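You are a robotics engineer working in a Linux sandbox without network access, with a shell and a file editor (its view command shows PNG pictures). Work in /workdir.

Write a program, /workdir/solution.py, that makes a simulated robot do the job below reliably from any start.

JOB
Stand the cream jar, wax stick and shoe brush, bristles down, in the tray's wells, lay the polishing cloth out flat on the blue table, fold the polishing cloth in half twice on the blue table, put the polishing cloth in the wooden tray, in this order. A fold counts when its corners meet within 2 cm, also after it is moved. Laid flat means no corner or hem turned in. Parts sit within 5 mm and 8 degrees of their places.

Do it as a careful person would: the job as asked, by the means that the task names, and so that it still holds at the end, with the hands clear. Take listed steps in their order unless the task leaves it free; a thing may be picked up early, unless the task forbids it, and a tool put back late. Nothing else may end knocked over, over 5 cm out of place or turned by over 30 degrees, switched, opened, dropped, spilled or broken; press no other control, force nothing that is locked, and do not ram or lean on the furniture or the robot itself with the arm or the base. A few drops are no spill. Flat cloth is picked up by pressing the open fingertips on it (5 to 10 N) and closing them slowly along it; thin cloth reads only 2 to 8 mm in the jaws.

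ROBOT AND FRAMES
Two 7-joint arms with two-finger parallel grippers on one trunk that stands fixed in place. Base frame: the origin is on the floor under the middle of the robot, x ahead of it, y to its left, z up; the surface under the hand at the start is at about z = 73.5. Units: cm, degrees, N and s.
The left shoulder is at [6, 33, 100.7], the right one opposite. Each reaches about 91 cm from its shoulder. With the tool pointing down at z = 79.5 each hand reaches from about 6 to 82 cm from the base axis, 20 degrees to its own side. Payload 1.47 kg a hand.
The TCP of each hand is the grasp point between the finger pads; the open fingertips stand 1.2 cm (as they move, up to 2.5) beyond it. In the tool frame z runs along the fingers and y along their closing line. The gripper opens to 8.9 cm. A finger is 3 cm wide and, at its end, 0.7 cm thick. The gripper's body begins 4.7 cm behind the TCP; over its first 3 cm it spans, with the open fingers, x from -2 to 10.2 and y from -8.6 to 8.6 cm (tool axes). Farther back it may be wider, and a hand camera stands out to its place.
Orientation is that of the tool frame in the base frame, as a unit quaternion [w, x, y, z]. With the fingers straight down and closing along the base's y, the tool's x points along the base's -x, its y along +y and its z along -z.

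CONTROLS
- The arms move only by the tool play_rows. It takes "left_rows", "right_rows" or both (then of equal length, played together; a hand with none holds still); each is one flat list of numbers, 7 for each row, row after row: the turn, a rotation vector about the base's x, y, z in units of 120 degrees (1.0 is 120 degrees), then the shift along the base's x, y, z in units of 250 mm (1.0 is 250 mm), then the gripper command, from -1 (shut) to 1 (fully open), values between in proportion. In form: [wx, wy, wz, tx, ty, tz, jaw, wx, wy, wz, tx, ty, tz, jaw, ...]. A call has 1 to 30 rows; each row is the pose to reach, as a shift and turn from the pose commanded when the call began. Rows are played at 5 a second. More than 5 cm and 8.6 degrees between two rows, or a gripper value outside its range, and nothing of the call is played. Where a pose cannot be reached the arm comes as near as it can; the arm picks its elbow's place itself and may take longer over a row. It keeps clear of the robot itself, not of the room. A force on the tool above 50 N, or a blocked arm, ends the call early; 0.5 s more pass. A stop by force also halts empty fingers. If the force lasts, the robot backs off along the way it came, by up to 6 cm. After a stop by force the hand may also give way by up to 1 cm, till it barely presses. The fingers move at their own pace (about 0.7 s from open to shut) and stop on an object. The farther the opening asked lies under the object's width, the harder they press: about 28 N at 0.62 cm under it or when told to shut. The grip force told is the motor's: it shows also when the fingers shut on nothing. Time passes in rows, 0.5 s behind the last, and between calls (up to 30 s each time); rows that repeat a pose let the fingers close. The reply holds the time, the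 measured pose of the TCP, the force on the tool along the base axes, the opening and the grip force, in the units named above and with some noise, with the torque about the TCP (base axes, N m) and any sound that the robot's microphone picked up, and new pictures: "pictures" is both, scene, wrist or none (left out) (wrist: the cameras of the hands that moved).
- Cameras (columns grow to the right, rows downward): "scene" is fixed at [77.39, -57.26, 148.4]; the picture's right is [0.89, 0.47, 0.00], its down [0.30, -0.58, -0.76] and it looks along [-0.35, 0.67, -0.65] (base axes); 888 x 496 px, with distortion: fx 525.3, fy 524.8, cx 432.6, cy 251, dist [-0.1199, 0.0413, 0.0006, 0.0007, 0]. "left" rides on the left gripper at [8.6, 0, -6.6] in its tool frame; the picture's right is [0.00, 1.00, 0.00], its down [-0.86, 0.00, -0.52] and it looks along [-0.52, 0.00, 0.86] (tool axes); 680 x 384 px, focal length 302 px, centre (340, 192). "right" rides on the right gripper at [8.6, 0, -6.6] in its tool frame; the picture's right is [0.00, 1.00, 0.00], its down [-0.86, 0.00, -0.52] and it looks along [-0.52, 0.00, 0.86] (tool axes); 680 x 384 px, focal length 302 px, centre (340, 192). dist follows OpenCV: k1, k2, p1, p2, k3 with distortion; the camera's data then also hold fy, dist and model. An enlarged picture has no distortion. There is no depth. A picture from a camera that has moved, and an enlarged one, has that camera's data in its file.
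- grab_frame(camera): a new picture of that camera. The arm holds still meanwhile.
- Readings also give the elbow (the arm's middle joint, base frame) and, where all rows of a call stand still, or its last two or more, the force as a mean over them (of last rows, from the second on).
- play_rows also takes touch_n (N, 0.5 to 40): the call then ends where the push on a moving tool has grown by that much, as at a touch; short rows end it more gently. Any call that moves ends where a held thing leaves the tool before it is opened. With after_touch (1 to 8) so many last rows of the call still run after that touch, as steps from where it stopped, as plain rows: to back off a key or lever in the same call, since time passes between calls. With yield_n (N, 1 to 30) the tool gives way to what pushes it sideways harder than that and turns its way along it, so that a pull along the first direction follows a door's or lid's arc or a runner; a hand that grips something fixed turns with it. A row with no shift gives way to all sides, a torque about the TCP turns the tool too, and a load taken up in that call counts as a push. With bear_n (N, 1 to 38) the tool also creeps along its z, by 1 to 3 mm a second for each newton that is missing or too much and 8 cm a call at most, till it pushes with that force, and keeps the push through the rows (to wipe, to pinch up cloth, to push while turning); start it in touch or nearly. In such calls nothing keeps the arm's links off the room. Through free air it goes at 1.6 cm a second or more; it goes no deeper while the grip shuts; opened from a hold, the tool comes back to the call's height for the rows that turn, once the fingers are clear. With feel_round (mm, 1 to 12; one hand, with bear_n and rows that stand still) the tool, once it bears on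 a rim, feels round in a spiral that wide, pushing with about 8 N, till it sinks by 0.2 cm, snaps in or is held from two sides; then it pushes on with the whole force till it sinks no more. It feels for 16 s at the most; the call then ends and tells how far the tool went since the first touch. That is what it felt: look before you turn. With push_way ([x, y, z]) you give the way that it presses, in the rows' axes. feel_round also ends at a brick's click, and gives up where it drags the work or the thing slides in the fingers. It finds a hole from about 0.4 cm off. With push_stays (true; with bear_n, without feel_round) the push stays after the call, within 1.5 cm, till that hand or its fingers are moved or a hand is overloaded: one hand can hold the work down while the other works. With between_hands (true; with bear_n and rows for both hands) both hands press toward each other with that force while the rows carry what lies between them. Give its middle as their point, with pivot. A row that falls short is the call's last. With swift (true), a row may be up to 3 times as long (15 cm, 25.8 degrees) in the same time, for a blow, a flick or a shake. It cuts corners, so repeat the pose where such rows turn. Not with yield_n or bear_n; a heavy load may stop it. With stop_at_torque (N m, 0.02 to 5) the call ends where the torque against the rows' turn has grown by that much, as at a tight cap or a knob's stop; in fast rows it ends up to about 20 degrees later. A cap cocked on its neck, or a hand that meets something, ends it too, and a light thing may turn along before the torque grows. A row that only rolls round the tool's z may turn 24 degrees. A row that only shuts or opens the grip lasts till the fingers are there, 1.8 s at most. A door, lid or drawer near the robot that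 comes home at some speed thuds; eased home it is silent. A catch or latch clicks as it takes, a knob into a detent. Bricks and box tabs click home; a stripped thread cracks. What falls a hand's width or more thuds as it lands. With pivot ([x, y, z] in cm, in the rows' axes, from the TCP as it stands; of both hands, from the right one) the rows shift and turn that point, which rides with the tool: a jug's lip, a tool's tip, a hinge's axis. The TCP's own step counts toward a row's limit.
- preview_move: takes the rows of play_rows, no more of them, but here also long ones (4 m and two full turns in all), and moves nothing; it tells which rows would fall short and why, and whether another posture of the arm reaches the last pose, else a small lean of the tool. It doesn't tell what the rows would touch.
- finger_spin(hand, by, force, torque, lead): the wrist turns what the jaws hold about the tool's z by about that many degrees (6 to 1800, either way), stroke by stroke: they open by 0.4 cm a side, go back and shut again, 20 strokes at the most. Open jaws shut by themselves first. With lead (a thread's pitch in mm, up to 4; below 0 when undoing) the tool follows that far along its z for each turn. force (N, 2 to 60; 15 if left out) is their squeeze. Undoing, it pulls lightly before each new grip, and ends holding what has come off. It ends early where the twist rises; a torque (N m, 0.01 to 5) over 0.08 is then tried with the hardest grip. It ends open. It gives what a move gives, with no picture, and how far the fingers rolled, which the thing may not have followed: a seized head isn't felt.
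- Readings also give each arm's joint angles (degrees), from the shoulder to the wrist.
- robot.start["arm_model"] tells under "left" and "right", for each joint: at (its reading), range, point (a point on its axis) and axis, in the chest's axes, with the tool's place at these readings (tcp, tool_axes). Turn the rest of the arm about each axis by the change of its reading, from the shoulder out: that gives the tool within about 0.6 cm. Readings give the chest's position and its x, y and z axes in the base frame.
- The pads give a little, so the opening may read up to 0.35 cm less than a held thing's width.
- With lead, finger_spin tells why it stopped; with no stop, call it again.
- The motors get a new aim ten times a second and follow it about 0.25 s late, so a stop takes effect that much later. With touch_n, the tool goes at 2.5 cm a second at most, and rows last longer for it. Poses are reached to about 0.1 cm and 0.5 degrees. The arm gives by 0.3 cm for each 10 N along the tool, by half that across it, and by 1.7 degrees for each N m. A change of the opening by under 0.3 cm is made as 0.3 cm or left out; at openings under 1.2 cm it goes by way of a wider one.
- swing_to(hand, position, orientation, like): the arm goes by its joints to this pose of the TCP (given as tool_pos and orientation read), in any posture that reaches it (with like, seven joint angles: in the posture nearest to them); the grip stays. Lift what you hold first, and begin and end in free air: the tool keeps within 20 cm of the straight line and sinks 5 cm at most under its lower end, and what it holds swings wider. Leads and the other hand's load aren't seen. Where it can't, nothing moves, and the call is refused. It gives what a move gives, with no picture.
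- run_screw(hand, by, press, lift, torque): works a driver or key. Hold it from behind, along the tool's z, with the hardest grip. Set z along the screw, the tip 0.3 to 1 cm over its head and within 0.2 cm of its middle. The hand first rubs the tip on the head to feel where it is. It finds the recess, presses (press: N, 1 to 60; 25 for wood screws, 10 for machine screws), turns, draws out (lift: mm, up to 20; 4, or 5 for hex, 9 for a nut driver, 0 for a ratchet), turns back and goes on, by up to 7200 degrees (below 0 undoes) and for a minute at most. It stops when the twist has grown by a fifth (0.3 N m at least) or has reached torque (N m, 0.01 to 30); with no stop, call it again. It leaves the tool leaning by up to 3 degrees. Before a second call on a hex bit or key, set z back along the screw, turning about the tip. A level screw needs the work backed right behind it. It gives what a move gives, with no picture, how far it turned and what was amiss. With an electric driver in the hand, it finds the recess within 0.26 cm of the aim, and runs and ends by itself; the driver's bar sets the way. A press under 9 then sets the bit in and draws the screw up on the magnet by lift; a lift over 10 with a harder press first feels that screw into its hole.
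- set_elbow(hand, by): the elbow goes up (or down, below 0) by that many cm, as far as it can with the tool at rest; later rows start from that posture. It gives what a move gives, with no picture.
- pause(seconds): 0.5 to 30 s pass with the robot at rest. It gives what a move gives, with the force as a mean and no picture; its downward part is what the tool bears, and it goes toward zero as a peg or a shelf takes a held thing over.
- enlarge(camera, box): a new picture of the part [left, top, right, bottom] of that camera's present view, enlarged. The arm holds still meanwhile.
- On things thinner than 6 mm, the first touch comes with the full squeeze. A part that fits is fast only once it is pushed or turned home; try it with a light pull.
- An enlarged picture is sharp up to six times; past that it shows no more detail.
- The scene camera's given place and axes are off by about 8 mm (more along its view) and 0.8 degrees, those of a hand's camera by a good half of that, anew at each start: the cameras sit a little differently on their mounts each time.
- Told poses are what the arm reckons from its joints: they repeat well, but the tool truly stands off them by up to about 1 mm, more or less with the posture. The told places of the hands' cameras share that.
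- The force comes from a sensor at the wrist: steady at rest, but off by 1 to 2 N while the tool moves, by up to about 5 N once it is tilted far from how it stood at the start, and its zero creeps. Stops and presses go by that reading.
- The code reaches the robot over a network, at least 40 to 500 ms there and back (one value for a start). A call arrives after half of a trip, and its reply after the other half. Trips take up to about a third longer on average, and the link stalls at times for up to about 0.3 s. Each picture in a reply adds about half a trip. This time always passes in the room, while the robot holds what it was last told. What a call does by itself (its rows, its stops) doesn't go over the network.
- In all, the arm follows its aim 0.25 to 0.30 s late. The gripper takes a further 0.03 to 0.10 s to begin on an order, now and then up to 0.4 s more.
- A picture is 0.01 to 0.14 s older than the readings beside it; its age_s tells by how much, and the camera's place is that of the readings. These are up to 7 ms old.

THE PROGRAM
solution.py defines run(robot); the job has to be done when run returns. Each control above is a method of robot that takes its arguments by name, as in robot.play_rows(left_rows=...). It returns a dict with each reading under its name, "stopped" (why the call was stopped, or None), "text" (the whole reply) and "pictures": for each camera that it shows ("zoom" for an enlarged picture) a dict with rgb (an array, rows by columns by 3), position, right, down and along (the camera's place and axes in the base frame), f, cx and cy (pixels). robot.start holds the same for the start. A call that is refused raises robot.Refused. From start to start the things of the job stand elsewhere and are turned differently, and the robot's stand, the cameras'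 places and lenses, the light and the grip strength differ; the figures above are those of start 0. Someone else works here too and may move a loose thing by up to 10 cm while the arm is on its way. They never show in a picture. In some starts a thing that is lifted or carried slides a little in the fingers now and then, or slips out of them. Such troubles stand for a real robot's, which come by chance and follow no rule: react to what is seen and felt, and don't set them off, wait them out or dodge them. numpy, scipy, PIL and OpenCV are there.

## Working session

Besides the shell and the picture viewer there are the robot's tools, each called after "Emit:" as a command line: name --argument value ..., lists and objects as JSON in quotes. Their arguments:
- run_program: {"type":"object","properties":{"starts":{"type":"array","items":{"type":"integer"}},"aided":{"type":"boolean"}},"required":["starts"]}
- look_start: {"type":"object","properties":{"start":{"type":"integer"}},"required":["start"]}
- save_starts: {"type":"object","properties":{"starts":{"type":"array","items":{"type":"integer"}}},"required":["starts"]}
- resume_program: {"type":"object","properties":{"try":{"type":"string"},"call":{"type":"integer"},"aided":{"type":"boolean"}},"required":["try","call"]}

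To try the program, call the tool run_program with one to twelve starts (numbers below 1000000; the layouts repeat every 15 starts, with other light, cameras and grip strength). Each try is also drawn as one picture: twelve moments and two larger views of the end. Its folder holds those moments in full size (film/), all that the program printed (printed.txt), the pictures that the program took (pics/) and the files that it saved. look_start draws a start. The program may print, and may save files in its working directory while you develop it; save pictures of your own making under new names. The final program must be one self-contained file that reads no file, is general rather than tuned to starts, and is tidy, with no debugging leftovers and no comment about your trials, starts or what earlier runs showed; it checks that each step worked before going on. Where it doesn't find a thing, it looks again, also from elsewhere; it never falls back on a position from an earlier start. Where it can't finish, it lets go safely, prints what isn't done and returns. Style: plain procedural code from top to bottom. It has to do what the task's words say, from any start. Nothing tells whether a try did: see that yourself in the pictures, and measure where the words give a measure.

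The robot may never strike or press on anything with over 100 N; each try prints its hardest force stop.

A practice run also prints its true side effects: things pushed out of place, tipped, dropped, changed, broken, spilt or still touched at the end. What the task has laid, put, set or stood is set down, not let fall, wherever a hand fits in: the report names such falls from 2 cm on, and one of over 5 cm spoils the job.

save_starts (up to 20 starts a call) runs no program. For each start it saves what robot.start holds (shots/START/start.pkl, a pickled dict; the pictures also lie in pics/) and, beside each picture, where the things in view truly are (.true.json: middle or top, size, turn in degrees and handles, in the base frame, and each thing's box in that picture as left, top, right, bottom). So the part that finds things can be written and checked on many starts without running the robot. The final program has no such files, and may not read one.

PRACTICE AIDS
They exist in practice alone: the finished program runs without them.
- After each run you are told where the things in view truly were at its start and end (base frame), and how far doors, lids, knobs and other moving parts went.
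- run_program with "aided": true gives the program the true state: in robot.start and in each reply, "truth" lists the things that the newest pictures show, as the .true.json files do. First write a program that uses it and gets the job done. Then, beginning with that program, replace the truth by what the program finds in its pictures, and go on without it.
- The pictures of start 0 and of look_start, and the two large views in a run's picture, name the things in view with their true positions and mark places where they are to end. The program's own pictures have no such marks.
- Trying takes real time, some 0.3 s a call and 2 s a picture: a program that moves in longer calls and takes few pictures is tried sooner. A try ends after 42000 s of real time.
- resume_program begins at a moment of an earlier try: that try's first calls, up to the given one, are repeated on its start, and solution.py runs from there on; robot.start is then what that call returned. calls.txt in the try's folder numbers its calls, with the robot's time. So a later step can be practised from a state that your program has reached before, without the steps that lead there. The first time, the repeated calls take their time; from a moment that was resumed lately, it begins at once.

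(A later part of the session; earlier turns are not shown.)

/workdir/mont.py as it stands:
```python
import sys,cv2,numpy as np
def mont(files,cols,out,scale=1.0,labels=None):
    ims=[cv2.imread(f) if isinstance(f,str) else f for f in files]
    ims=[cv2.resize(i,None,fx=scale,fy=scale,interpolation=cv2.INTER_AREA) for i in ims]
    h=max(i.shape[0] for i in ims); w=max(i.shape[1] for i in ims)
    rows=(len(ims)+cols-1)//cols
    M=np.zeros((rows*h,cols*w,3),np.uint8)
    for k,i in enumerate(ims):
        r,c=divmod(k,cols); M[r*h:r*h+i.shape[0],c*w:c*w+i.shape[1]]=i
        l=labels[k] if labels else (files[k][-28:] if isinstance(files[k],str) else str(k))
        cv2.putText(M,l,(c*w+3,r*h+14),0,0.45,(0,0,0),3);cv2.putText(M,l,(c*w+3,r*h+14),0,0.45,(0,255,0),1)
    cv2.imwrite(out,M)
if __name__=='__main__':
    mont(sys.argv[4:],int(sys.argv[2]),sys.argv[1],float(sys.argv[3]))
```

```bash
cd /workdir && sed -n 845,1130p solution.py
```

```text
def refresh_tray(pictures):
    """Check that the tray is where it was, else find it anew; tells whether it is seen."""
    tray, quality = fit_tray(pictures, S["tray"])
    if quality < 0.6:
        anew = fit_tray(pictures, search_tray(pictures), reaches=(10, 6, 4, 2.5, 2))
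        tray, quality = max((tray, quality), anew, key=lambda fit: fit[1])
    if quality >= 0.45:
        S["tray"] = tray
    return quality >= 0.45


# ---------------------------------------------------------------- room among the things

def gap_to(name, frame, points):
    """The distance of each point from a thing; below zero inside it."""
    thing = THINGS[name]
    local = np.abs((points - middle_of(name, frame)) @ frame[1])
    if name == "shoe brush":
        beyond = local - np.array([thing["span"], thing["width"], thing["height"]]) / 2
    else:
        beyond = np.c_[length(local[:, :2]) - thing["width"] / 2, local[:, 2] - thing["height"] / 2]
    return length(np.maximum(beyond, 0)) + np.minimum(beyond.max(1), 0)


def clearance(points, name):
    """The least room that these points have from the tray, the other things and the surroundings."""
    gaps = [gap_to(other, frame, points) for other, frame in S["frames"].items() if other != name]
    floor = points[:, 2] - S["z"] - TRAY_HEIGHT * (over_tray(points, 0.4) & ~over_bay(points, -0.5))
    return min(np.min(gap) for gap in [*gaps, floor + 0.6, -np.max(intrusions(points), 0)])


def in_cloth(points, pictures):
    """Which points lie before the cloth in all pictures that show them, and so may lie in it."""
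    inside, seen = points[:, 2] < S["z"] + 9.0, False
    for picture in pictures:
        pixels = project(picture, points)
        shown = sample(picture["clear"], pixels) > 0.5
        inside = inside & (~shown | (sample(colours(picture)["cloth"], pixels) > 0.3))
        seen = seen | shown
    return inside & seen


# ---------------------------------------------------------------- standing the things in the wells
# A hold is a thing's frame in the axes of the tool that grips it.

def well_frame(name):
    return on_tray(WELLS[name], TRAY_FLOOR), about(UP, S["tray"][2] + 90.0)


def hold_of(frame, hand_pose):
    axes = tool_axes(*hand_pose[1:])
    return (frame[0] - hand_pose[0]) @ axes, axes.T @ frame[1]


def frame_of(hold, hand_pose):
    return in_base(hold[0], hand_pose), tool_axes(*hand_pose[1:]) @ hold[1]


def pose_for(hand, hold, frame, turn=0.0):
    """The hand's pose that brings what it holds to this frame, turned about the vertical."""
    axes = about(UP, turn) @ frame[1] @ hold[1].T
    return pose(frame[0] - axes @ hold[0], *heading_and_lean(axes, outward(hand, frame[0])))


def squared(name, hold):
    """The hold once the closing fingers have turned and centred the thing between them."""
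    axes = hold[1]
    up = unit(axes[:, 2] * [1, 0, 1])
    long = np.cross([0, 1, 0], up)
    long = long * np.sign(long @ axes[:, 0]) if name == "shoe brush" else long
    axes = np.c_[long, np.cross(up, long), up]
    grip = placed(UP * THINGS[name]["grip"], hold) * [1, 0, 1]
    return grip - up * THINGS[name]["grip"], axes


def is_tipped(frame):
    return tilt_of(frame) > 15


def girth(name, frame, heading):
    """The thing's size between the fingers of a hand with this heading."""
    return THINGS[name]["span" if abs(way(heading + 90.0) @ frame[1][:2, 0]) > 0.7 else "width"]


def is_plain(name, frame, heading, roll):
    """Whether this grasp takes the standing thing squarely by its sides."""
    return not is_tipped(frame) and abs(roll) <= 4 and girth(name, frame, heading) == THINGS[name]["width"]


def grasp_pose(name, frame, heading, pitch, roll):
    """The pose at which the fingertips grip the thing, a standing one high enough to stay above the tray's rim."""
    if is_tipped(frame) or name == "shoe brush":
        heading = nearest_turn(angle_of(frame[1][:, 0]) + 90.0, heading, 180.0 if is_tipped(frame) else 90.0)
    lean = pitch * way(heading) + roll * way(heading + 90)
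    axes, grip, lowest = tool_axes(heading, lean), placed(UP * THINGS[name]["grip"], frame), frame[0][2] + 2.25
    if is_tipped(frame):
        grip = middle_of(name, frame)
        lowest = max(S["z"] + ground(grip) + 0.2, grip[2] - 1.3)
    depth = (grip[2] - lowest - 1.5 * abs(axes[2, 0])) / -axes[2, 2]
    return pose(grip + (depth - tip_length(girth(name, frame, heading))) * axes[:, 2], heading, lean)


def strain(hand, hand_pose):
    """A cost for poses near the end of the arm's reach or of the wrist's roll."""
    spare = min(spare_reach(hand, hand_pose), spare_reach(hand, shifted(hand_pose, 5 * UP)))
    if spare < 0.4:
        return np.inf
    return max(0.0, 2.5 - spare) + max(0.0, abs(hand_pose[1] - outward(hand, hand_pose[0])) - 100) / 25


def best_turn(hand, name, hold, goal):
    """The turn of the thing at its goal that suits the hand best, with its cost."""
    options, width = [], min(THINGS[name]["span" if abs(hold[1][1, 0]) > 0.7 else "width"] + 1.4, FULL_OPEN)
    for turn in range(0, 360, 180 if name == "shoe brush" and over_tray(goal[0]) else 30):
        hand_pose = pose_for(hand, hold, goal, turn)
        room = clearance(hand_points(hand_pose, width), name)
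        options.append((strain(hand, hand_pose) + (np.inf if room < 0.3 else 6 * max(0.0, 0.8 - room))
                        + 0.5 * abs(way(hand_pose[1] - S["tray"][2])[0]), turn))
    return min(options)


def table_pose(hand, name, hold):
    """The cost and the pose of setting the thing down on the free spot: upright if it can be, else on its side."""
    options = []
    for tilt in (0.0, 90.0, -90.0):
        goal = tipped(name, at_height(S["spot"], THINGS[name]["width" if tilt else "height"] / 2), 0.0, tilt)
        cost, turn = best_turn(hand, name, hold, goal)
        options.append((cost + abs(tilt) / 4, pose_for(hand, hold, goal, turn)))
    return min(options, key=lambda option: option[0])


def plan_grasp(name, frame, pictures):
    """The best hand, grasp and opening for the thing, and whether it can go straight to its well so; or None.

    A tipped thing is gripped along the axis that it has tipped about.
    """
    best, lying, along = (np.inf, None), is_tipped(frame), angle_of(frame[1][:, 0])
    headings = along + np.arange(90 * lying, 360, 180 if lying else 90 if name == "shoe brush" else 15)
    leans = product(range(-35, 56, 5), [0]) if lying else product(range(-30, 31, 10), range(-20, 21, 4))
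    for hand, (pitch, roll), heading in product(HANDS, sorted(leans, key=length), headings):
        heading = nearest_turn(heading, outward(hand, frame[0]))
        hand_pose = grasp_pose(name, frame, heading, pitch, roll)
        cost, hold = strain(hand, hand_pose) + (pitch / 18) ** 2 + abs(roll) / 2, hold_of(frame, hand_pose)
        plain, size = is_plain(name, frame, heading, roll), girth(name, frame, heading)
        if cost >= best[0] or roll and size > FULL_OPEN - 1.4:
            continue
        direct = best_turn(hand, name, squared(name, hold), well_frame(name))[0] if plain else np.inf
        detour = np.inf if direct < 8 else 8 + table_pose(hand, name, hold)[0]
        for width in np.minimum(size + np.array([2.4, 1.4]), FULL_OPEN):
            fingers, body = (np.vstack([in_base(points, shifted(hand_pose, lift * UP)) for lift in lifts])
                             for points, lifts in ((finger_points(width), (0, 2)), (body_points(width), (0,))))
            room = min(clearance(fingers, name), clearance(body, name) - 0.3)
            total = (cost + min(direct, detour) + size + 2.4 - width
                     + (np.inf if room < 0.2 else 4 * max(0.0, 0.8 - room))
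                     + 0.5 * max(np.max(intrusions(body + 8 * UP)), 0.0)
                     + 30 * in_cloth(fingers, pictures).mean() + 10 * in_cloth(body, pictures).mean())
            if total < best[0]:
                best = (total, (hand, (heading, pitch, roll), width, direct <= detour))
    return best[1]


def look_closely(hand, name, frame):
    """The thing's frame as the hand's camera now sees it, or None; also the picture."""
    picture = take_picture(hand)
    seen, _ = fit_resting(name, [picture], frame)
    quality = agreement(name, picture, seen, colourless=0.65)
    if quality < 0.6:
        seen = search_thing(name, [picture], least=0.6) or (seen if quality > 0.36 else None)
    if seen is None:
        S["misses"].append(frame[0])
    elif name == "cream jar" and tilt_of(seen) > 75:
        seen = ended_as_seen(name, picture, seen)
    return seen, picture


def close_in(name, frame, pictures):
    """Bring a hand close over the thing, following it if it has moved.

    Gives the hand, the thing's frame, the grasp and whether that suits the well; or None.
    """
    for _ in range(3):
        plan, planned = plan_grasp(name, frame, pictures), frame
        if plan is None:
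            S["misses"].append(frame[0])
            return None
        hand, grasp, width, direct = plan
        fingers = in_base(finger_points(width), grasp_pose(name, frame, *grasp))
        if in_cloth(fingers, pictures).mean() > 0.1 + 0.2 * S["drawn"]:
            draw_cloth_away(pictures)
            return None
        park(OTHER[hand])
        for above in (4.0, -1.0):
            over = shifted(grasp_pose(name, frame, *grasp), (THINGS[name]["height"] + above + 2 * is_tipped(frame)) * UP)
            if above > 0:
                travel({hand: reaching(hand, *over, spare=0.3)}, {hand: width})
            else:
                go(hand, over, step=2.0, settle=2)
            frame, picture = look_closely(hand, name, frame)
            if frame is None:
                return None
            if length(frame[0] - planned[0]) > 1.5:
                pictures = [*pictures, picture]
                break
        else:
            return hand, frame, grasp, direct
    return None


def grip_thing(hand, name, frame, grasp):
    """Lower the hand and shut it on the thing; gives the hold, or None."""
    target = grasp_pose(name, frame, *grasp)
    go(hand, shifted(target, (tcp(hand)[2] - target[0][2] - 0.5) * UP), target, step=0.5, touch_n=6.0)
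    if tcp(hand)[2] > target[0][2] + 0.5:
        return None
    set_jaws({hand: girth(name, frame, target[1]) / way(grasp[2])[0] - 1.0}, rows=5, wait=3)
    if not holds(hand):
        return None
    if not is_plain(name, frame, target[1], grasp[2]):
        return hold_of(frame, pose_now(hand))
    gripped = frame_of(squared(name, hold_of(frame, pose_now(hand))), pose_now(hand))
    seen, quality = fit_thing(name, [take_picture(hand)], gripped, np.append(way(target[1]), 0.0), slack=0.4)
    return hold_of(seen if quality > 0.45 else gripped, pose_now(hand))


def holds(hand):
    """Whether the jaws, told to shut to a centimetre under the thing's width, stand at that width."""
    return 0.5 < opening(hand) - S["width"][hand] < 1.35


def carry(hand, name, hold, target, pictures):
    """Lift the thing just over what is in its way and bring the hand to the target; tells whether it came along."""
    body = placed(np.vstack([part * [share, 1, 1] for part in THINGS[name]["parts"] for share in (1.0, 0.6, 0.2)]), hold)
    ends = [pose_now(hand), target]
    lows = [in_base(body, end)[:, 2].min() - S["z"] for end in ends]
    for height in np.arange(TRAY_HEIGHT + 1.2, 11.0):
        over = [reaching(hand, *shifted(end, max(0.0, height - low) * UP), spare=0.3) for end, low in zip(ends, lows)]
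        swept = np.vstack([in_base(body, [a + (b - a) * share for a, b in zip(*over)])
                           for share in np.linspace(0, 1, 20)])
        if clearance(swept, name) > 1.0 and not in_cloth(swept[::3] - UP, pictures).any():
            break
    return not (go(hand, over[0], step=1.5, settle=0) or not holds(hand)
                or go(hand, over[1], target, step=2.5, settle=2) or not holds(hand))


def lower_into(hand, target, depth):
    """Lower the thing from this depth over the target, feeling round for the well; tells whether it is in."""
    for offset in [np.zeros(2), *circle((0, 0), 0.25, 6)]:
        aim = shifted(target, np.append(offset, 0.0))
        go(hand, shifted(aim, depth * UP), step=1.0)
        go(hand, shifted(aim, -0.3 * UP), step=0.25, touch_n=3.0)
        if tcp(hand)[2] - target[0][2] < 1.0:
            return True
        go(hand, shifted(pose_now(hand), 0.5 * UP), step=1.0, settle=0)
    return False


def put_in_well(hand, name, hold, pictures):
    """Carry the held thing to its well, see where that now is and lower it in; tells whether it went in."""
    rim = TRAY_HEIGHT - TRAY_FLOOR
    for _ in range(3):
        _, turn = best_turn(hand, name, hold, well_frame(name))
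        target = pose_for(hand, hold, well_frame(name), turn)
        if not carry(hand, name, hold, shifted(target, (rim + 1.5) * UP), pictures):
            return False
        picture = take_picture(hand)
        held = placed(np.vstack(THINGS[name]["parts"]), frame_of(hold, pose_now(hand)))
        picture["clear"] &= ~hull_mask(picture, held, 10)
        refresh_tray([picture])
        aim = pose_for(hand, hold, well_frame(name), turn)
        if length(aim[0] - target[0]) < 1.5:
            return lower_into(hand, aim, rim + 0.5)
    return False


def put_on_table(hand, name, hold, pictures):
    """Set the held thing down where it can be taken with a better grasp."""
    if carry(hand, name, hold, shifted(table_pose(hand, name, hold)[1], 2.0 * UP), pictures):
        touch_down(hand, 2.6)


def let_go(hand):
    set_jaws({hand: min(max(opening(hand), S["width"][hand] + 1.0) + 1.4, FULL_OPEN)}, rows=3)
    go(hand, raised(hand, 13.0), step=1.5)


def stands_in_well(name, picture, felt):
```

```bash
cd /workdir && sed -n 1130,1168p solution.py; for s in 120 122 125 128 123 126; do echo == $s; ls runs/097_start$s/pics | grep png | head -48 | tr '\n' ' '; echo; done; sed -n 70,100p runs/097_start125/calls.txt | cut -c1-220
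```

```text
def stands_in_well(name, picture, felt):
    """Whether the picture shows the thing in its well; it has to be plainer if the thing was not felt to go in."""
    frame, quality = fit_resting(name, [picture], well_frame(name), [0.4], hidden=TRAY_HEIGHT - TRAY_FLOOR)
    return quality > (0.3 if felt or name == "wax stick" else 0.57) and length(frame[0] - well_frame(name)[0]) < 0.5


def stand_in_well(name):
    """Find the thing, carry it to its well and check that it stands there.

    One that slipped out over its well counts only if it seems to be in there and is seen nowhere else.
    """
    seems_in = False
    for attempt in range(16):
        pictures = look_down(attempt)
        refresh_tray(pictures)
        if seems_in and search_thing(name, pictures, least=0.6) is None:
            return True
        frames = {other: well_frame(other) if other in S["stood"] else search_thing(other, pictures) for other in THINGS}
        S["frames"] = {other: frame for other, frame in frames.items() if frame is not None}
        S["spot"] = free_spot(pictures, (52.0, lane() + 10.0), 7.0)
        near = frames[name] and close_in(name, frames[name], pictures)
        if not near:
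            continue
        hand, frame, grasp, direct = near
        hold = grip_thing(hand, name, frame, grasp)
        felt = hold and direct and put_in_well(hand, name, hold, pictures) and holds(hand)
        if hold and holds(hand) and not felt:
            put_on_table(hand, name, hold, pictures)
        S["carried"][name] = np.linspace(frame[0], tcp(hand), 20)[:, :2]
        over_well = length((tcp(hand) - well_frame(name)[0])[:2]) < 3.0
        let_go(hand)
        seems_in = over_well and stands_in_well(name, take_picture(hand), felt)
        if seems_in and felt:
            return True
    return False


# ---------------------------------------------------------------- seeing the cloth

== 120
000_left.png 000_right.png 000_scene.png 004_left.png 005_right.png 012_right.png 016_left.png 019_left.png 023_right.png 025_right.png 029_left.png 030_right.png 034_left.png 037_left.png 041_left.png 045_left.png 051_left.png 054_left.png 055_right.png 059_left.png 062_left.png 066_left.png 070_left.png 076_left.png 081_left.png 082_right.png 086_left.png 088_left.png 092_left.png 099_left.png 100_right.png 104_left.png 106_left.png 110_left.png 113_left.png 119_left.png 121_left.png 122_right.png 127_right.png 141_left.png 142_right.png 146_left.png 164_left.png 165_right.png 169_left.png 187_left.png 188_right.png 191_right.png 
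== 122
000_left.png 000_right.png 000_scene.png 004_left.png 005_right.png 012_right.png 016_left.png 019_left.png 023_right.png 025_right.png 029_left.png 030_right.png 034_left.png 036_left.png 040_left.png 048_left.png 049_right.png 053_left.png 056_left.png 060_left.png 063_left.png 070_left.png 072_left.png 073_right.png 077_left.png 079_left.png 083_left.png 087_left.png 093_left.png 095_left.png 096_right.png 100_left.png 102_left.png 106_left.png 109_left.png 115_left.png 118_left.png 119_right.png 123_right.png 139_left.png 140_right.png 143_left.png 162_left.png 163_right.png 166_left.png 185_left.png 186_right.png 189_left.png 
== 125
000_left.png 000_right.png 000_scene.png 004_left.png 005_right.png 012_right.png 016_left.png 019_left.png 023_right.png 025_right.png 029_left.png 030_right.png 034_left.png 037_left.png 041_left.png 045_left.png 051_left.png 054_left.png 055_right.png 059_left.png 062_left.png 066_left.png 069_left.png 076_left.png 081_left.png 082_right.png 086_left.png 088_left.png 092_left.png 098_left.png 101_left.png 103_right.png 107_left.png 109_left.png 113_left.png 116_left.png 122_left.png 124_left.png 125_right.png 129_left.png 147_left.png 148_right.png 152_left.png 169_left.png 170_right.png 174_left.png 192_left.png 193_right.png 
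== 128
000_left.png 000_right.png 000_scene.png 004_left.png 005_right.png 012_right.png 016_left.png 019_left.png 023_right.png 025_right.png 029_left.png 030_right.png 034_left.png 037_left.png 040_left.png 044_left.png 051_left.png 054_left.png 055_right.png 059_left.png 061_left.png 066_left.png 069_left.png 076_left.png 079_left.png 081_right.png 085_left.png 087_left.png 100_left.png 101_right.png 105_left.png 107_left.png 111_left.png 114_left.png 120_left.png 122_left.png 123_right.png 128_right.png 142_left.png 143_right.png 148_right.png 162_left.png 163_right.png 166_left.png 184_left.png 185_right.png 189_left.png 206_left.png 
== 123
000_left.png 000_right.png 000_scene.png 005_left.png 006_right.png 013_right.png 017_left.png 020_left.png 024_right.png 026_right.png 030_left.png 031_right.png 035_right.png 045_left.png 046_right.png 050_right.png 052_right.png 057_right.png 061_right.png 067_right.png 070_left.png 071_right.png 075_left.png 077_left.png 081_left.png 084_left.png 090_left.png 093_left.png 094_right.png 098_left.png 100_left.png 103_left.png 107_left.png 113_left.png 115_left.png 116_right.png 120_left.png 139_left.png 140_right.png 143_left.png 162_left.png 163_right.png 166_left.png 184_left.png 185_right.png 188_left.png 207_left.png 208_right.png 
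== 126
000_left.png 000_right.png 000_scene.png 005_left.png 006_right.png 013_right.png 017_left.png 020_left.png 024_right.png 026_right.png 030_left.png 031_right.png 035_left.png 037_left.png 041_left.png 045_left.png 051_left.png 054_left.png 055_right.png 059_right.png 068_left.png 069_right.png 073_left.png 075_left.png 079_left.png 083_left.png 089_left.png 092_left.png 093_right.png 097_left.png 099_left.png 103_left.png 106_left.png 112_left.png 114_left.png 115_right.png 119_left.png 138_left.png 139_right.png 142_left.png 160_left.png 161_right.png 165_left.png 182_left.png 183_right.png 186_left.png 201_left.png 202_right.png 
70 150.0 s play_rows
71 150.5 s grab_frame
72 152.0 s play_rows
73 154.6 s play_rows
74 156.9 s play_rows
75 158.5 s play_rows
76 158.8 s grab_frame
77 163.9 s play_rows
78 165.1 s swing_to
79 165.3 s grab_frame
80 165.7 s grab_frame
81 177.5 s play_rows
82 181.3 s play_rows
83 181.5 s grab_frame
84 183.5 s play_rows
85 183.7 s grab_frame
86 186.1 s play_rows
87 188.6 s play_rows
88 188.9 s grab_frame
89 190.0 s play_rows
90 191.9 s play_rows
91 192.2 s grab_frame
92 193.7 s play_rows
93 197.1 s play_rows
94 199.5 s play_rows
95 201.7 s play_rows
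96 201.9 s grab_frame
97 207.7 s play_rows
98 207.9 s grab_frame
99 208.3 s grab_frame
100 209.1 s preview_move
```

```bash
cd /workdir && R=runs/097_start; python3 mont.py tmp/a.png 4 0.6 ${R}120/pics/{088,092,099,106}_left.png ${R}122/pics/{036,040,048,056}_left.png ${R}125/pics/{092,098,101,109}_left.png ${R}128/pics/{079,087,100,107}_left.png
```

```text
(no output)
```

View /workdir/tmp/a.png

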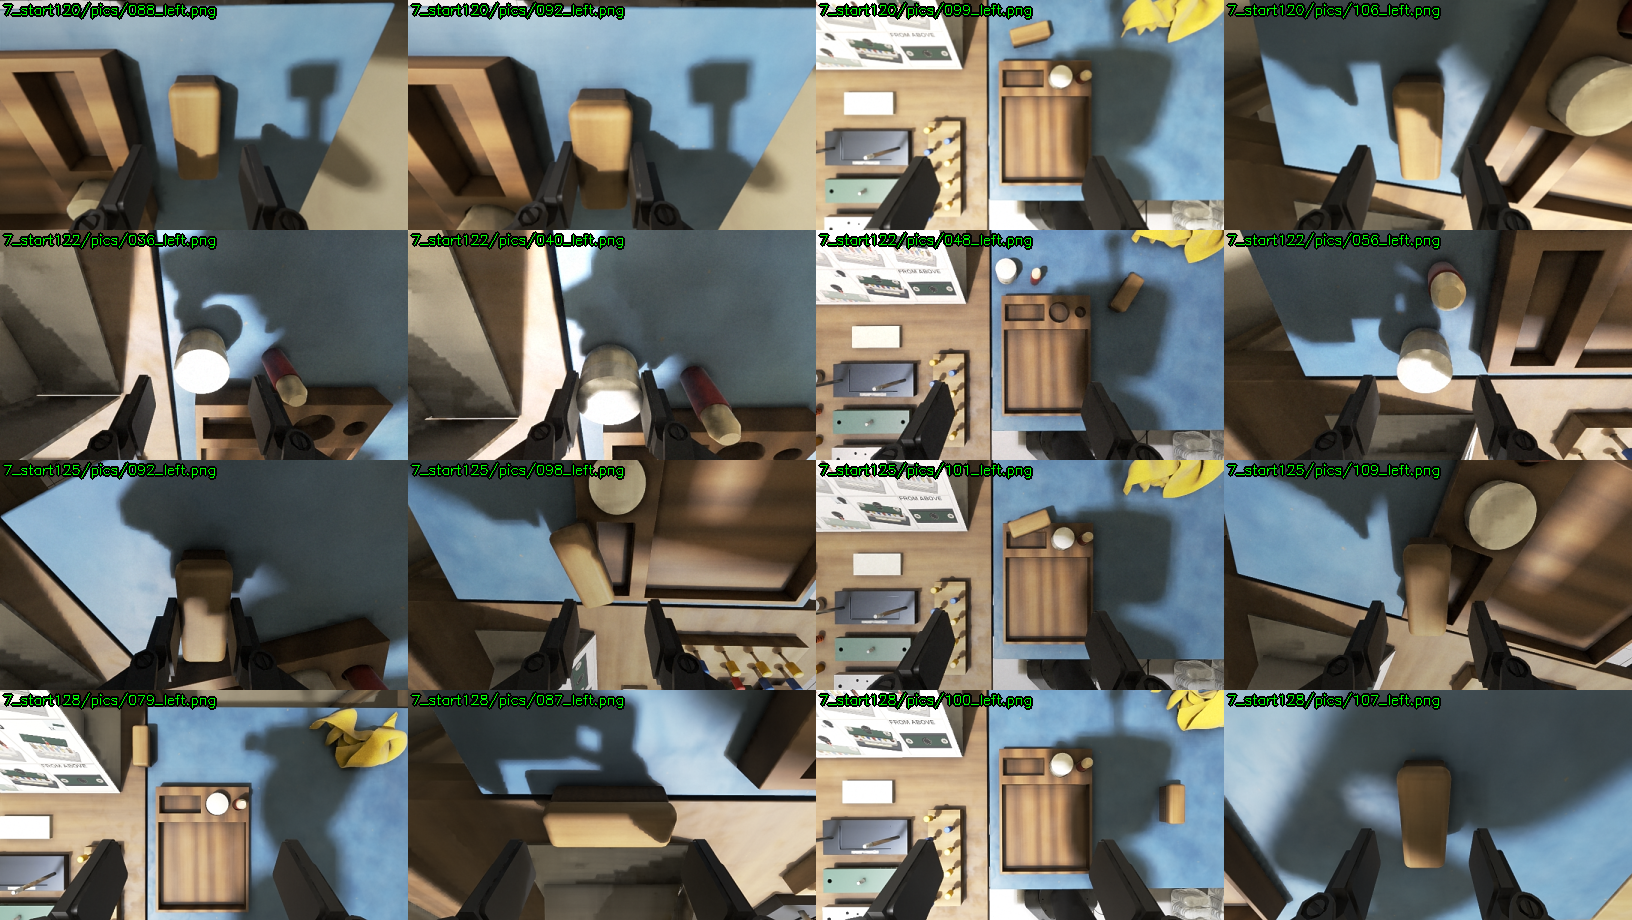

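```bash
cd /workdir && sed -n 1169,1270p solution.py; sed -n 1318,1352p solution.py
```

```text
def tray_mask(picture):
    corners = rectangle((0, 0), np.array(TRAY_SIZE) + 1.0)
    return hull_mask(picture, np.vstack([on_tray(corners, 0.0), on_tray(corners, 6.5)]))


def cloth_outline(pictures, height=0.2):
    """The outline of the cloth on the table, anticlockwise, with a point every 0.2 cm; or None."""
    grid = map_points(S["table"][0] - 4, S["table"][1] + 4, 0.1, height)
    inside, seen = True, False
    for picture in pictures:
        pixels = project(picture, grid)
        shown = sample(picture["clear"], pixels) > 0.99
        plain = over_table(grid, -1.5) & (sample(tray_mask(picture), pixels) < 0.01)
        yellow = sample(colours(picture)["cloth"], pixels) + over_bay(grid, -0.8) * sample(picture["glaring"], pixels)
        cloth = np.where(plain, sample(picture["not blue"], pixels), yellow)
        inside = inside & (~shown | (cloth > 0.5))
        seen = seen | shown
    mask = cv2.morphologyEx((inside & seen).astype(np.uint8), cv2.MORPH_OPEN, np.ones((3, 3), np.uint8))
    mask = cv2.morphologyEx(mask, cv2.MORPH_CLOSE, cv2.getStructuringElement(cv2.MORPH_ELLIPSE, (13, 13)))
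    contours = cv2.findContours(mask, cv2.RETR_EXTERNAL, cv2.CHAIN_APPROX_NONE)[0]
    contour = max(contours, key=cv2.contourArea, default=None)
    if contour is None or cv2.contourArea(contour) < 3000:
        return None
    points = ndimage.gaussian_filter1d(grid[contour[:, 0, 1], contour[:, 0, 0], :2], 1.5, axis=0, mode="wrap")
    points = points if area(points) > 0 else points[::-1]
    arc = np.append(0, np.cumsum(length(np.roll(points, -1, 0) - points)))
    return np.stack([np.interp(np.arange(0, arc[-1], 0.2), arc[:-1], own, period=arc[-1]) for own in points.T], 1)


def cross(a, b):
    return a[..., 0] * b[..., 1] - a[..., 1] * b[..., 0]


def area(polygon):
    return cross(polygon, np.roll(polygon, -1, 0)).sum() / 2


def straight_run(points):
    """How far these outline points go on nearly straight, in cm."""
    for count in range(10, min(len(points), 170), 3):
        aside = cross(points[3:count] - points[3], unit(points[count] - points[3]))
        if np.abs(aside).max() > 0.15 + 0.008 * count:
            break
    return 0.2 * count


def outline_corners(line):
    """The outline's jutting points, each with its tip, the ways of its two legs and how like a corner it is."""
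    before, after = unit(np.roll(line, 10, 0) - line), unit(np.roll(line, -10, 0) - line)
    bend = 180 - np.degrees(np.arctan2(cross(after, before), (after * before).sum(1))) % 360
    corners = []
    for index in np.flatnonzero((bend == ndimage.maximum_filter1d(bend, 17, mode="wrap")) & (bend > 30)):
        ahead = np.roll(line, -index, 0)
        sides = ahead, np.roll(ahead[::-1], 1, 0)
        legs = [unit(side[12:18].mean(0) - side[3:9].mean(0)) for side in sides]
        angle = np.degrees(np.arctan2(cross(*legs), legs[0] @ legs[1])) % 360
        starts = [side[3:9].mean(0) for side in sides]
        tip = starts[0] + legs[0] * cross(starts[1] - starts[0], legs[1]) / max(cross(*legs), 0.2)
        runs = [straight_run(side) for side in sides]
        likeness = (np.exp(-((angle - 88) / 22) ** 2) * np.exp(-(length(tip - line[index]) / 0.7) ** 2)
                    * np.prod(np.clip(np.array(runs) / 8, 0, 1) ** 0.5))
        corners.append({"index": index, "tip": tip if length(tip - line[index]) < 1 else line[index], "legs": legs,
                        "angle": angle, "runs": runs, "likeness": likeness})
    return corners


def box_of(line):
    """The corners of the least rectangle round an outline, anticlockwise."""
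    corners = cv2.boxPoints(cv2.minAreaRect(line.astype(np.float32))).astype(float)
    return corners if area(corners) > 0 else corners[::-1]


def square_of(line):
    """The four points where the sides of a squarish outline would meet."""
    tips = []
    for corner in box_of(line):
        ahead = np.roll(line, -np.argmin(length(line - corner)), 0)
        (a, u), (b, v) = [(side[12:27].mean(0), unit(side[35:50].mean(0) - side[12:27].mean(0)))
                          for side in (ahead, ahead[::-1])]
        tips.append(a + u * cross(b - a, v) / max(cross(u, v), 0.2))
    return np.array(tips)


def is_flat(line, slack):
    """Whether this is the outline of the whole cloth with nothing turned in, give or take the slack."""
    if area(line) < (CLOTH_SIZE - 1.1 - slack / 2) ** 2:
        return False
    tips = square_of(line)
    sides, apart = length(tips - np.roll(tips, 1, 0)), cdist(outline(tips, 0.2)[0], line)
    return sides.min() > CLOTH_SIZE - 1.8 - slack and max(apart.min(0).max(), apart.min(1).max()) < 0.85 + slack


def stuck_corner(line):
    """The place where the cloth, otherwise flat, has the very tip of a corner tucked in; or None."""
    if not is_flat(line, 2.0 if area(line) > (CLOTH_SIZE - 1.4) ** 2 else 1.0):
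        return None
    gaps = cdist(square_of(line), line)
    worst = gaps[gaps.min(1).argmax()]
    return line[worst.argmin()] if worst.min() > 0.75 else None


def close_up(hand, line):
EMPTY, ONE_LAYER, TWO_LAYERS, FOUR_LAYERS, WEDGED = 0.1, 0.17, 0.225, 0.37, 0.8


def look_at_cloth(middle=None):
    """Pictures from both hands, looking down on the free part of the table."""
    middle = np.array([57.0, lane()] if middle is None else middle)
    views = {hand: reaching(hand, *view_pose(middle + [-5.0, SIDE[hand] * 13.0], 40.0)) for hand in HANDS}
    move({hand: [raised(hand, 12.0), views[hand]] for hand in HANDS}, step=4.8,
         widths=dict.fromkeys(HANDS, FULL_OPEN), settle=2)
    for hand in HANDS:
        unwind(hand)
    return [take_picture(hand) for hand in HANDS]


def see_cloth(middle=None):
    """The cloth's outline on the table or in the tray, or None."""
    pictures = look_at_cloth(middle)
    line = cloth_outline(pictures)
    if line is None or over_tray(line, 2.0).any():
        pictures = look_at_cloth(S["tray"][:2] + [5.0, -3.0]) if line is None or over_bay(line.mean(0), 4.0) else pictures
        refresh_tray(pictures)
        line = cloth_outline(pictures, 1.0 if line is None or over_bay(line.mean(0)) else 0.2)
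    return line


def has_moved(line, picture):
    """Whether this picture shows bare table where the cloth's rim should be, unless that proved untrue just before."""
    rim = line + unit(np.roll(line, -5, 0) - np.roll(line, 5, 0))[:, ::-1] * [-0.8, 0.8]
    pixels = project(picture, np.c_[rim, np.full(len(rim), S["z"] + 0.2)])
    bare = sample(colours(picture)["blue"], pixels).sum() / max(sample(picture["clear"], pixels).sum(), 30)
    moved = bare > 0.2 and length(line.mean(0) - S["alarm"]) > 0.5
    S["alarm"] = line.mean(0) if moved else S["alarm"]
    return moved
```

```bash
cd /workdir && sed -n 1476,1795p solution.py; sed -n 1970,2038p solution.py
```

```text
        go(hand, raised(hand, 10.0), step=1.5, settle=0)


def tip_pose(hand, xy, height, heading, lean=(0.0, 0.0)):
    """The pose with the shut fingertips at this place, leaning outward if need be."""
    tip = at_height(xy, height)
    _, _, lean = reaching(hand, tip - tip_length(0.0) * tool_axes(heading, lean)[:, 2], heading, lean, spare=0.8)
    return pose(tip - tip_length(0.0) * tool_axes(heading, lean)[:, 2], heading, lean)


# ---------------------------------------------------------------- laying the cloth out
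# A lay is a list of stations: how far the fingertips are beyond the table's near edge, how far each hand is
# to its own side of where it would be in the lane, and how high.

LAY_BY_ONE = [(12.0, -6.0, 39.0), (4.0, -11.0, 39.0), (6.0, -10.0, 34.0), (23.0, 2.0, 14.0), (37.0, 12.0, 1.5)]
LAY_OVER_EDGE = [(10.0, 0.0, 33.0), (-5.0, 0.0, 33.0), (-5.0, 0.0, 15.0), (6.0, 0.0, 9.0), (24.0, 0.0, 4.0),
                 (32.0, 0.0, 1.2)]
LAY_TOWARD = [(38.0, 0.0, 33.0), (42.0, 0.0, 31.0), (42.0, 0.0, 27.5), (27.0, 0.0, 18.5), (11.0, 0.0, 3.3),
              (5.5, 0.0, 1.2)]
HALF_OPEN = 470.0


def along_lane(stations, gap, headings):
    """The hands' paths through these stations, side by side at this gap."""
    return {hand: [tip_pose(hand, (S["table"][0][0] + x, lane() + SIDE[hand] * (gap / 2 + aside)), height, heading)
                   for x, aside, height in stations] for hand, heading in headings.items()}


def side_by_side(grasps):
    """The gap between these grasps, and their headings once the hands have turned to stand side by side."""
    if len(grasps) == 1:
        return 0.0, {hand: float(np.clip(own[1], -60, 60)) for hand, own in grasps.items()}
    between = (grasps["left"][0] - grasps["right"][0])[:2]
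    return length(between), {hand: own[1] + nearest_turn(90.0 - angle_of(between), 0.0) for hand, own in grasps.items()}


def lifted_off(grasps):
    """These grasps lifted, and a pair of them turned a little toward standing side by side."""
    middle = np.mean([own[0] for own in grasps.values()], 0)
    turn = 0.25 * (side_by_side(grasps)[1]["left"] - grasps["left"][1]) if len(grasps) == 2 else 0.0
    over = middle + [min(0.0, 60.0 - middle[0]) / 2, 0.0, 14.0]
    return {hand: reaching(hand, over + about(UP, turn) @ (position - middle), heading + turn, lean)
            for hand, (position, heading, lean) in grasps.items()}


def hang_and_lay(hands, stations):
    """Lift the pinched cloth till it hangs free, draw it taut and lay it out through these stations."""
    grasps = {hand: pose_now(hand) for hand in hands}
    gap, headings = side_by_side(grasps)
    stopped = (move({hand: [own] for hand, own in lifted_off(grasps).items()}, step=3.0, settle=0)
               or move(along_lane(stations[:1], gap, headings), step=3.0))
    if len(hands) == 2 and not stopped:
        move(along_lane(stations[:1], 34.0, headings), step=0.25, settle=0, touch_n=2.0)
        gap = side_by_side({hand: pose_now(hand) for hand in hands})[0] - 0.5
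    if stopped or move(along_lane(stations, gap, headings), step=2.5):
        put_cloth_down(hands)
    else:
        release(hands)


def put_cloth_down(hands):
    """After a carry has failed, lay the cloth down with a hand that still holds it."""
    holding = [hand for hand in hands if opening(hand) > EMPTY]
    if len(hands) == 2 and holding:
        set_jaws({OTHER[holding[0]]: PINCH_WIDTH})
        park(OTHER[holding[0]])
        hang_and_lay(holding[:1], LAY_BY_ONE)
    elif holding:
        release(holding)


def pinch_places(line):
    """The outline's most promising corners, and the ends of the straight edges that run from the best of them."""
    places = sorted(outline_corners(line), key=lambda corner: -corner["likeness"] + corner["angle"] / 500)[:7]
    for corner, k in product(places[:3], (0, 1)):
        index = (corner["index"] + (1 - 2 * k) * int(corner["runs"][k] / 0.2 - 10)) % len(line)
        if corner["runs"][k] > 15 and min(length(line[index] - place["tip"]) for place in places) > 3:
            places.append({"tip": line[index], "legs": [corner["legs"][k]] * 2, "runs": [0.0, 0.0],
                           "angle": 180.0, "likeness": 0.0})
    for place in places:
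        place["trust"] = 0.3 if any(length(place["tip"] - spot) < 8 for spot in S["doubtful"]) else 1.0
        place["odds"] = place["trust"] * place["likeness"]
        place["worth"] = 5 * place["odds"] + place["trust"] * np.clip((150 - place["angle"]) / 40, 0, 1.5)
        place["options"] = pinch_options(line, place)
    return places


def runs_to(corner, place):
    """Whether the outline runs straight from this corner to this place."""
    between = place["tip"] - corner["tip"]
    return any(leg @ unit(between) > 0.93 and straight > 0.8 * length(between) - 1
               for leg, straight in zip(corner["legs"], corner["runs"]))


def pinch_choices(line, crosswise, flip):
    """Ways to pinch and lay the cloth, or only those that flip it over, by how much they promise to open it.

    A pair of places that lies along the lane, so that the cloth gets turned, is worth so much more.
    """
    places = pinch_places(line)
    choices = [(place["worth"] - cost - 7, {hand: own}, LAY_BY_ONE) for place, hand in product(places, HANDS)
               for cost, own in sorted(place["options"][hand], key=lambda option: option[0])[:1]]
    for a, b in product(places, places):
        between = a["tip"] - b["tip"]
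        span, turn = length(between), nearest_turn(90.0 - angle_of(between), 0.0)
        beyond = cross(line.mean(0) - b["tip"], between) > 0
        if span < 13 or abs(turn) > 110 or max(a["trust"], b["trust"]) < 1 or flip and not beyond:
            continue
        side = 27.3 < span < 31.5 and max(a["angle"], b["angle"]) < 135 and (runs_to(a, b) or runs_to(b, a))
        stations = LAY_TOWARD if beyond and not flip and (side or area(line) > HALF_OPEN) else LAY_OVER_EDGE
        joined = a["odds"] * runs_to(a, b) + b["odds"] * runs_to(b, a)
        worth = (a["worth"] + b["worth"] + 6 * joined * min(1.0, span / 27)
                 + 7 * side + (0.5 + 3 * side) * (not beyond) - max(0.0, span - 31) - abs(turn) / 90
                 + crosswise * abs(between[0]) / span)
        options = [sorted(((cost + (0.3 + 4 * side) * abs(way(own[1] + turn)[1])
                            + max(0.0, abs(own[1] + turn) - 100) / 5, own)
                           for cost, own in place["options"][hand]), key=lambda option: option[0])[:8]
                   for hand, place in zip(HANDS, (a, b))]
        pairs = sorted(((worth - left_cost - right_cost, {"left": left, "right": right}, stations)
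                        for (left_cost, left), (right_cost, right) in product(*options)), key=lambda pair: -pair[0])
        room = 2.5 + 5.0 * (between[0] / span) ** 2
        apart = (pair for pair in pairs if cdist(*map(hand_points, pair[1].values())).min() > room)
        choices += islice(apart, 2)
    return [choice[1:] for choice in sorted(choices, key=lambda choice: -choice[0])]


def can_lay(grasps, stations):
    """Whether the arms can reach these grasps and lay the cloth from them, with the idle one out of the way."""
    lifted, laying = lifted_off(grasps), along_lane(stations, *side_by_side(grasps))
    paths = {hand: [*approach(hand, hover_over(hand, own), 10.0), own, lifted[hand], *laying[hand]]
             for hand, own in grasps.items()}
    park(*[hand for hand in HANDS if hand not in grasps])
    return reachable({hand: [kept_clear(own, PINCH_WIDTH) for own in poses] for hand, poses in paths.items()})


def lay_anew(line, crosswise, flip=False):
    """Pinch the cloth where it promises most and lay it out; tells whether it was turned meanwhile."""
    choice = next((own for own in pinch_choices(line, crosswise, flip)[:15] if can_lay(*own)), None)
    if choice is None:
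        return False
    grasps, stations = choice
    if not hover(grasps, line, PINCH_WIDTH):
        return False
    holding = pinch_rim(grasps, line)
    if len(holding) == 1:
        park(OTHER[holding[0]])
    if holding:
        hang_and_lay(holding, stations if len(holding) == 2 else LAY_BY_ONE)
    S["doubtful"] = [tcp(hand)[:2] for hand in holding or grasps]
    return len(holding) < 2 or abs(unit(grasps["left"][0] - grasps["right"][0])[0]) > 0.7


def wipe_corner(line, corner):
    """Hold the cloth down with one open hand and stroke this corner outward with the other."""
    out, width = unit(corner - line.mean(0)), 2.0
    for hand, turn in product(sorted(HANDS, key=lambda own: -SIDE[own] * out[1]), (0.0, 180.0)):
        heading = nearest_turn(angle_of(out) + 90.0, SIDE[hand] * 60.0, 180.0) - SIDE[hand] * turn
        presses = {hand: pinch_pose(corner - 4.0 * out, heading, width=width),
                   OTHER[hand]: pinch_pose(corner - 19.0 * out, -SIDE[hand] * 60.0, width=width)}
        stroke = shifted(presses[hand], np.append(9.0 * out, 0.0))
        if clearance(hand_points(stroke), None) > 0.3 and reachable(
                {own: [*approach(own, hover_over(own, press), 10.0), press, stroke if own == hand else press]
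                 for own, press in presses.items()}):
            break
    else:
        return
    if hover(presses, line, width):
        come_down(presses)
        set_jaws({OTHER[hand]: width}, wait=8, bear_n=24.0, push_stays=True)
        start = shifted(pose_now(hand), -0.4 * UP)
        go(hand, start, shifted(start, np.append(9.0 * out, 0.0)), step=0.3, touch_n=20.0)
        move({own: [raised(own, 8.0)] for own in HANDS}, step=1.0, widths=dict.fromkeys(HANDS, PINCH_WIDTH))
        S["doubtful"] = [corner]


def spread_cloth():
    """Hang and lay the cloth till it lies flat; gives its outline, or None."""
    S["doubtful"], unturned, nearly, wipes, wiped = [], 0, 0, 0, False
    for attempt in range(60):
        line = see_cloth(None if attempt else (66.0, lane()))
        if line is None:
            continue
        stuck = stuck_corner(line) if wipes < 4 else None
        if stuck is not None and wiped:
            S["doubtful"], wiped = [stuck], False
            lay_anew(line, 0.0, flip=True)
        elif stuck is not None:
            wipe_corner(line, stuck)
            wipes, wiped = wipes + 1, True
        elif is_flat(line, 0.15 * max(0, nearly + wipes - 2)):
            return line
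        else:
            nearly += is_flat(line, 1.0)
            turned = lay_anew(line, 3.0 * unturned)
            unturned = 0 if turned or area(line) < HALF_OPEN else unturned + 1
    return None


# ---------------------------------------------------------------- folding and stowing
# Both hands carry a crease or an end of the cloth, and lay it down with that part leading.
# Stations: how far the fingertips are short of the goal, how high, and their tilt.
# On the way to the first fold: the share of that way that is left, and the height.

LIFT_CREASE = [(1.0, 7.0), (0.5, 13.0), (0.2, 17.0)]
FIRST_FOLD = [(21.5, 17.0, 0.0), (21.5, 13.8, 0.0), (11.5, 11.8, 14.0), (8.0, 9.8, 20.0), (5.0, 6.8, 26.0),
              (2.0, 2.5, 32.0), (0.0, 1.2, 32.0)]
LIFT_END = [(0.5, 5.0, 0.0), (2.0, 12.5, 0.0), (-3.0, 12.5, 0.0)]
SECOND_FOLD = [(12.0, 12.5, 0.0), (8.0, 10.7, 12.0), (4.0, 7.3, 22.0), (1.1, 3.6, 22.0), (0.0, 1.4, 22.0)]
LIFT_SQUARE = [(-2.0, 6.0, 0.0), (-7.0, 13.0, 0.0), (-9.0, 21.0, 0.0)]
INTO_BAY = [(14.0, 21.0, 0.0), (14.0, 15.0, 0.0), (13.0, 12.5, 4.0), (8.0, 8.0, 11.0), (2.5, 3.6, 18.0),
            (0.0, 2.2, 18.0)]
HANDS_APART, SLIDE_WIDTH, EDGE_WIDTH, OVERHANG, BITE, OVERLAP = 11.4, 8.0, 4.5, 1.35, 2.35, 0.25
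EDGE_TILTS = (32.0, 26.0, 19.0)


def midlines(corners):
    middles = (corners + np.roll(corners, 1, 0)) / 2
    return sorted([middles[[0, 2]], middles[[1, 3]]], key=lambda ends: length(ends[0] - ends[1]))


def near_and_far(line, forward=0.0):
    """The middles of the folded cloth's two ends that follow each other most nearly in this direction."""
    short, long = midlines(box_of(line))
    axes = [long] if length(long[0] - long[1]) > 0.75 * CLOTH_SIZE else [short, long]
    return max((ends[::k] for ends in axes for k in (1, -1)), key=lambda ends: unit(ends[1] - ends[0]) @ way(forward))


def is_folded(line, times):
    """Whether this is the outline of the cloth folded in half so many times, edge on edge."""
    if line is None or not times:
        return line is not None and is_flat(line, 0.6)
    short, long = (length(a - b) for a, b in midlines(box_of(line)))
    if times == 1:
        return 13.8 < short < 15.9 and 28.5 < long < 31.4 and area(line) > 395
    return 12.5 < short and long < 16.6 and area(line) > 165


def is_neat(line, times, leeway):
    """Whether the cloth is folded so many times, with no layer that both cameras see further astray than this."""
    return is_folded(line, times) and not all(shows_stray_layer(picture, line, leeway)
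                                              for picture in [close_up(hand, line) for hand in HANDS])


def laying_paths(stations, goal, forward, gap, headings):
    """The hands' paths when they lay what they hold at the goal, the left hand lying across from the right one."""
    across = way(forward + 90.0) * np.sign(way(forward)[0])
    return {hand: [tip_pose(hand, goal - back * way(forward) + SIDE[hand] * gap / 2 * across, height,
                            headings[hand], -tilt * way(forward)) for back, height, tilt in stations]
            for hand in HANDS}


def facing(turn=0.0):
    """Headings at which the hands stand closest together, with their cameras outward."""
    return {hand: turn + SIDE[hand] * 90.0 for hand in HANDS}


def carry_cloth(paths, step):
    """Take the held cloth along these paths; tells whether both hands still hold it."""
    if move(paths, step=step, settle=2) or min(map(opening, HANDS)) < EMPTY:
        put_cloth_down(HANDS)
        return False
    return True


def draw_off(forward):
    """Open the tilted fingers, draw them out from under the cloth and bring the hands up and apart."""
    set_jaws(dict.fromkeys(HANDS, 2.5), wait=1)
    paths = {hand: [reaching(hand, *shifted(pose_now(hand), np.append(3.5 * way(forward), 1.0)), spare=0.3)]
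             for hand in HANDS}
    move(paths, step=0.8, settle=0)
    for hand in HANDS:
        apart = np.append(5.0 * unit(tcp(hand) - tcp(OTHER[hand]))[:2], 0.0)
        clear = reaching(hand, *shifted(paths[hand][0], np.append(way(forward), 5.0)))
        paths[hand] = [clear, reaching(hand, clear[0] + apart + 4.0 * UP, clear[1])]
    move(paths, step=2.0, settle=0)


def creases(line, forward):
    """The flat cloth's midlines: the turn that brings each square to this direction, its middle and its length.

    A cloth that lies a little askew folds with its layers offset along the crease.  The midline comes first
    whose offset makes up for the outer layer's longer way round the second fold.
    """
    corners = line[cdist(square_of(line), line).argmin(1)]
    diagonal = angle_of(max(corners[:2] - corners[2:], key=length))
    options = [(nearest_turn(forward + 90.0 - angle_of(a - b), 0.0), (a + b) / 2, length(a - b))
               for ends in midlines(corners) for a, b in (ends, ends[::-1])]
    return sorted(options, key=lambda own: abs(own[0]) + 90.0 * (way(2 * (diagonal + own[0] - forward))[1] < 0))


def first_fold(line):
    """Pinch the flat cloth at both ends of a midline, lift it till the halves hang together and lay them down."""
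    forward, goal = 65.0, np.array([S["edge"] + 22.0, lane() + 6.0])
    heading, start = forward - 90.0, goal - FIRST_FOLD[0][0] * way(forward)
    for turn, middle, span in creases(line, forward):
        gap = span - 4.0
        laying = laying_paths(FIRST_FOLD, goal, forward, gap, dict.fromkeys(HANDS, heading))
        grasps = {hand: pinch_pose(middle - SIDE[hand] * gap / 2 * way(heading - turn), heading - turn) for hand in HANDS}
        lifting = [(start + share * (middle - start), height, heading - share * turn) for share, height in LIFT_CREASE]
        paths = {hand: [tip_pose(hand, spot - SIDE[hand] * gap / 2 * way(own), height, own)
                        for spot, height, own in lifting] + laying[hand] for hand in HANDS}
        if reachable({hand: [*approach(hand, hover_over(hand, own), 10.0), own, *paths[hand]]
                      for hand, own in grasps.items()}):
            break
    else:
        return
    if not hover(grasps, line, PINCH_WIDTH):
        return
    pinch(grasps, 0.45, (0.0, 0.0))
    if not all(ONE_LAYER <= opening(hand) < WEDGED for hand in HANDS):
        release(HANDS)
    elif carry_cloth({hand: own[:len(LIFT_CREASE) + 1] for hand, own in paths.items()}, 2.0) \
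            and carry_cloth(laying, 1.5):
        draw_off(forward)


def edge_place():
    """Where the cloth's near end is seen to jut over the table's edge: as far between the arms as the tray allows."""
    return np.array([S["edge"] - OVERHANG - 0.5, np.clip(-3.0, lane() - 11.8, lane() + 11.8)])

STEPS = [f"stand the {name} in its well" for name in THINGS] + [
    "lay the cloth out flat", "fold the cloth in half twice", "put the cloth in the tray"]


def begin(robot):
    S.update(robot=robot, now=robot.start, z=73.5, width=dict.fromkeys(HANDS, FULL_OPEN), table=None, done=0,
             drawn=0, frames={}, stood=[], carried={}, misses=[], slide={}, doubtful=[], alarm=np.zeros(2))


def fold_twice(line, leeway):
    """Fold the flat cloth in half twice; gives its outline if that worked, else None."""
    for _ in range(3):
        first_fold(line)
        line = see_cloth()
        if not is_folded(line, 0):
            break
    taken = is_neat(line, 1, leeway) and take_end(line, 1)
    line = see_cloth() if taken and second_fold(*taken) else None
    return line if is_neat(line, 2, leeway) else None


def put_in_tray(line, leeway):
    """Turn the folded cloth's open end to the table's edge and stow it; tells whether it lies folded in the bay."""
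    taken = take_end(line, 2, forward=180.0)
    line = see_cloth() if taken and stow(taken[1]) else None
    return is_neat(line, 2, leeway) and over_bay(line, 0.3).mean() > 0.95


def do_steps():
    """Do the steps in their order, counting those that hold; a cloth that goes wrong is laid out anew."""
    for name in list(THINGS)[len(S["stood"]):]:
        if not stand_in_well(name):
            return
        S["stood"].append(name)
        S["done"] += 1
    for leeway in (2.05, 2.15, 2.25, 2.35, 2.45):
        S["done"] = len(THINGS)
        line = spread_cloth()
        if line is None:
            return
        S["done"] += 1
        line = fold_twice(line, leeway)
        if line is not None:
            S["done"] += 1
            if put_in_tray(line, leeway + 0.3):
                S["done"] += 1
                return


def set_down_what_is_held():
    for hand in HANDS:
        if S["now"][hand + "_grip_force"] > 5.0 and opening(hand) > EMPTY:
            touch_down(hand, tcp(hand)[2] - S["z"], step=0.5)
            let_go(hand)


def run(robot):
    begin(robot)
    for attempt in range(3):
        try:
            if survey(attempt):
                do_steps()
                break
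        except robot.Refused as refusal:
            print("A call was refused:", refusal)
            set_down_what_is_held()
    park(*HANDS)
    for step in STEPS[S["done"]:]:
        print("Not done:", step)
```

```bash
cd /workdir && R=runs/097_start126/pics; ls $R | grep png | tail -32 | tr '\n' ' '; python3 mont.py tmp/a.png 3 0.8 $R/{138_left,160_left,161_right,165_left,182_left,183_right,186_left,201_left,202_right}.png
```

```text
230_left.png 231_right.png 233_left.png 234_right.png 244_left.png 245_right.png 246_left.png 247_zoom.png 248_right.png 249_zoom.png 252_right.png 261_left.png 262_right.png 264_left.png 265_right.png 268_right.png 275_left.png 276_right.png 278_left.png 279_right.png 289_left.png 290_right.png 293_left.png 294_right.png 303_left.png 304_right.png 307_left.png 308_right.png 309_left.png 310_zoom.png 311_right.png 312_zoom.png 
```

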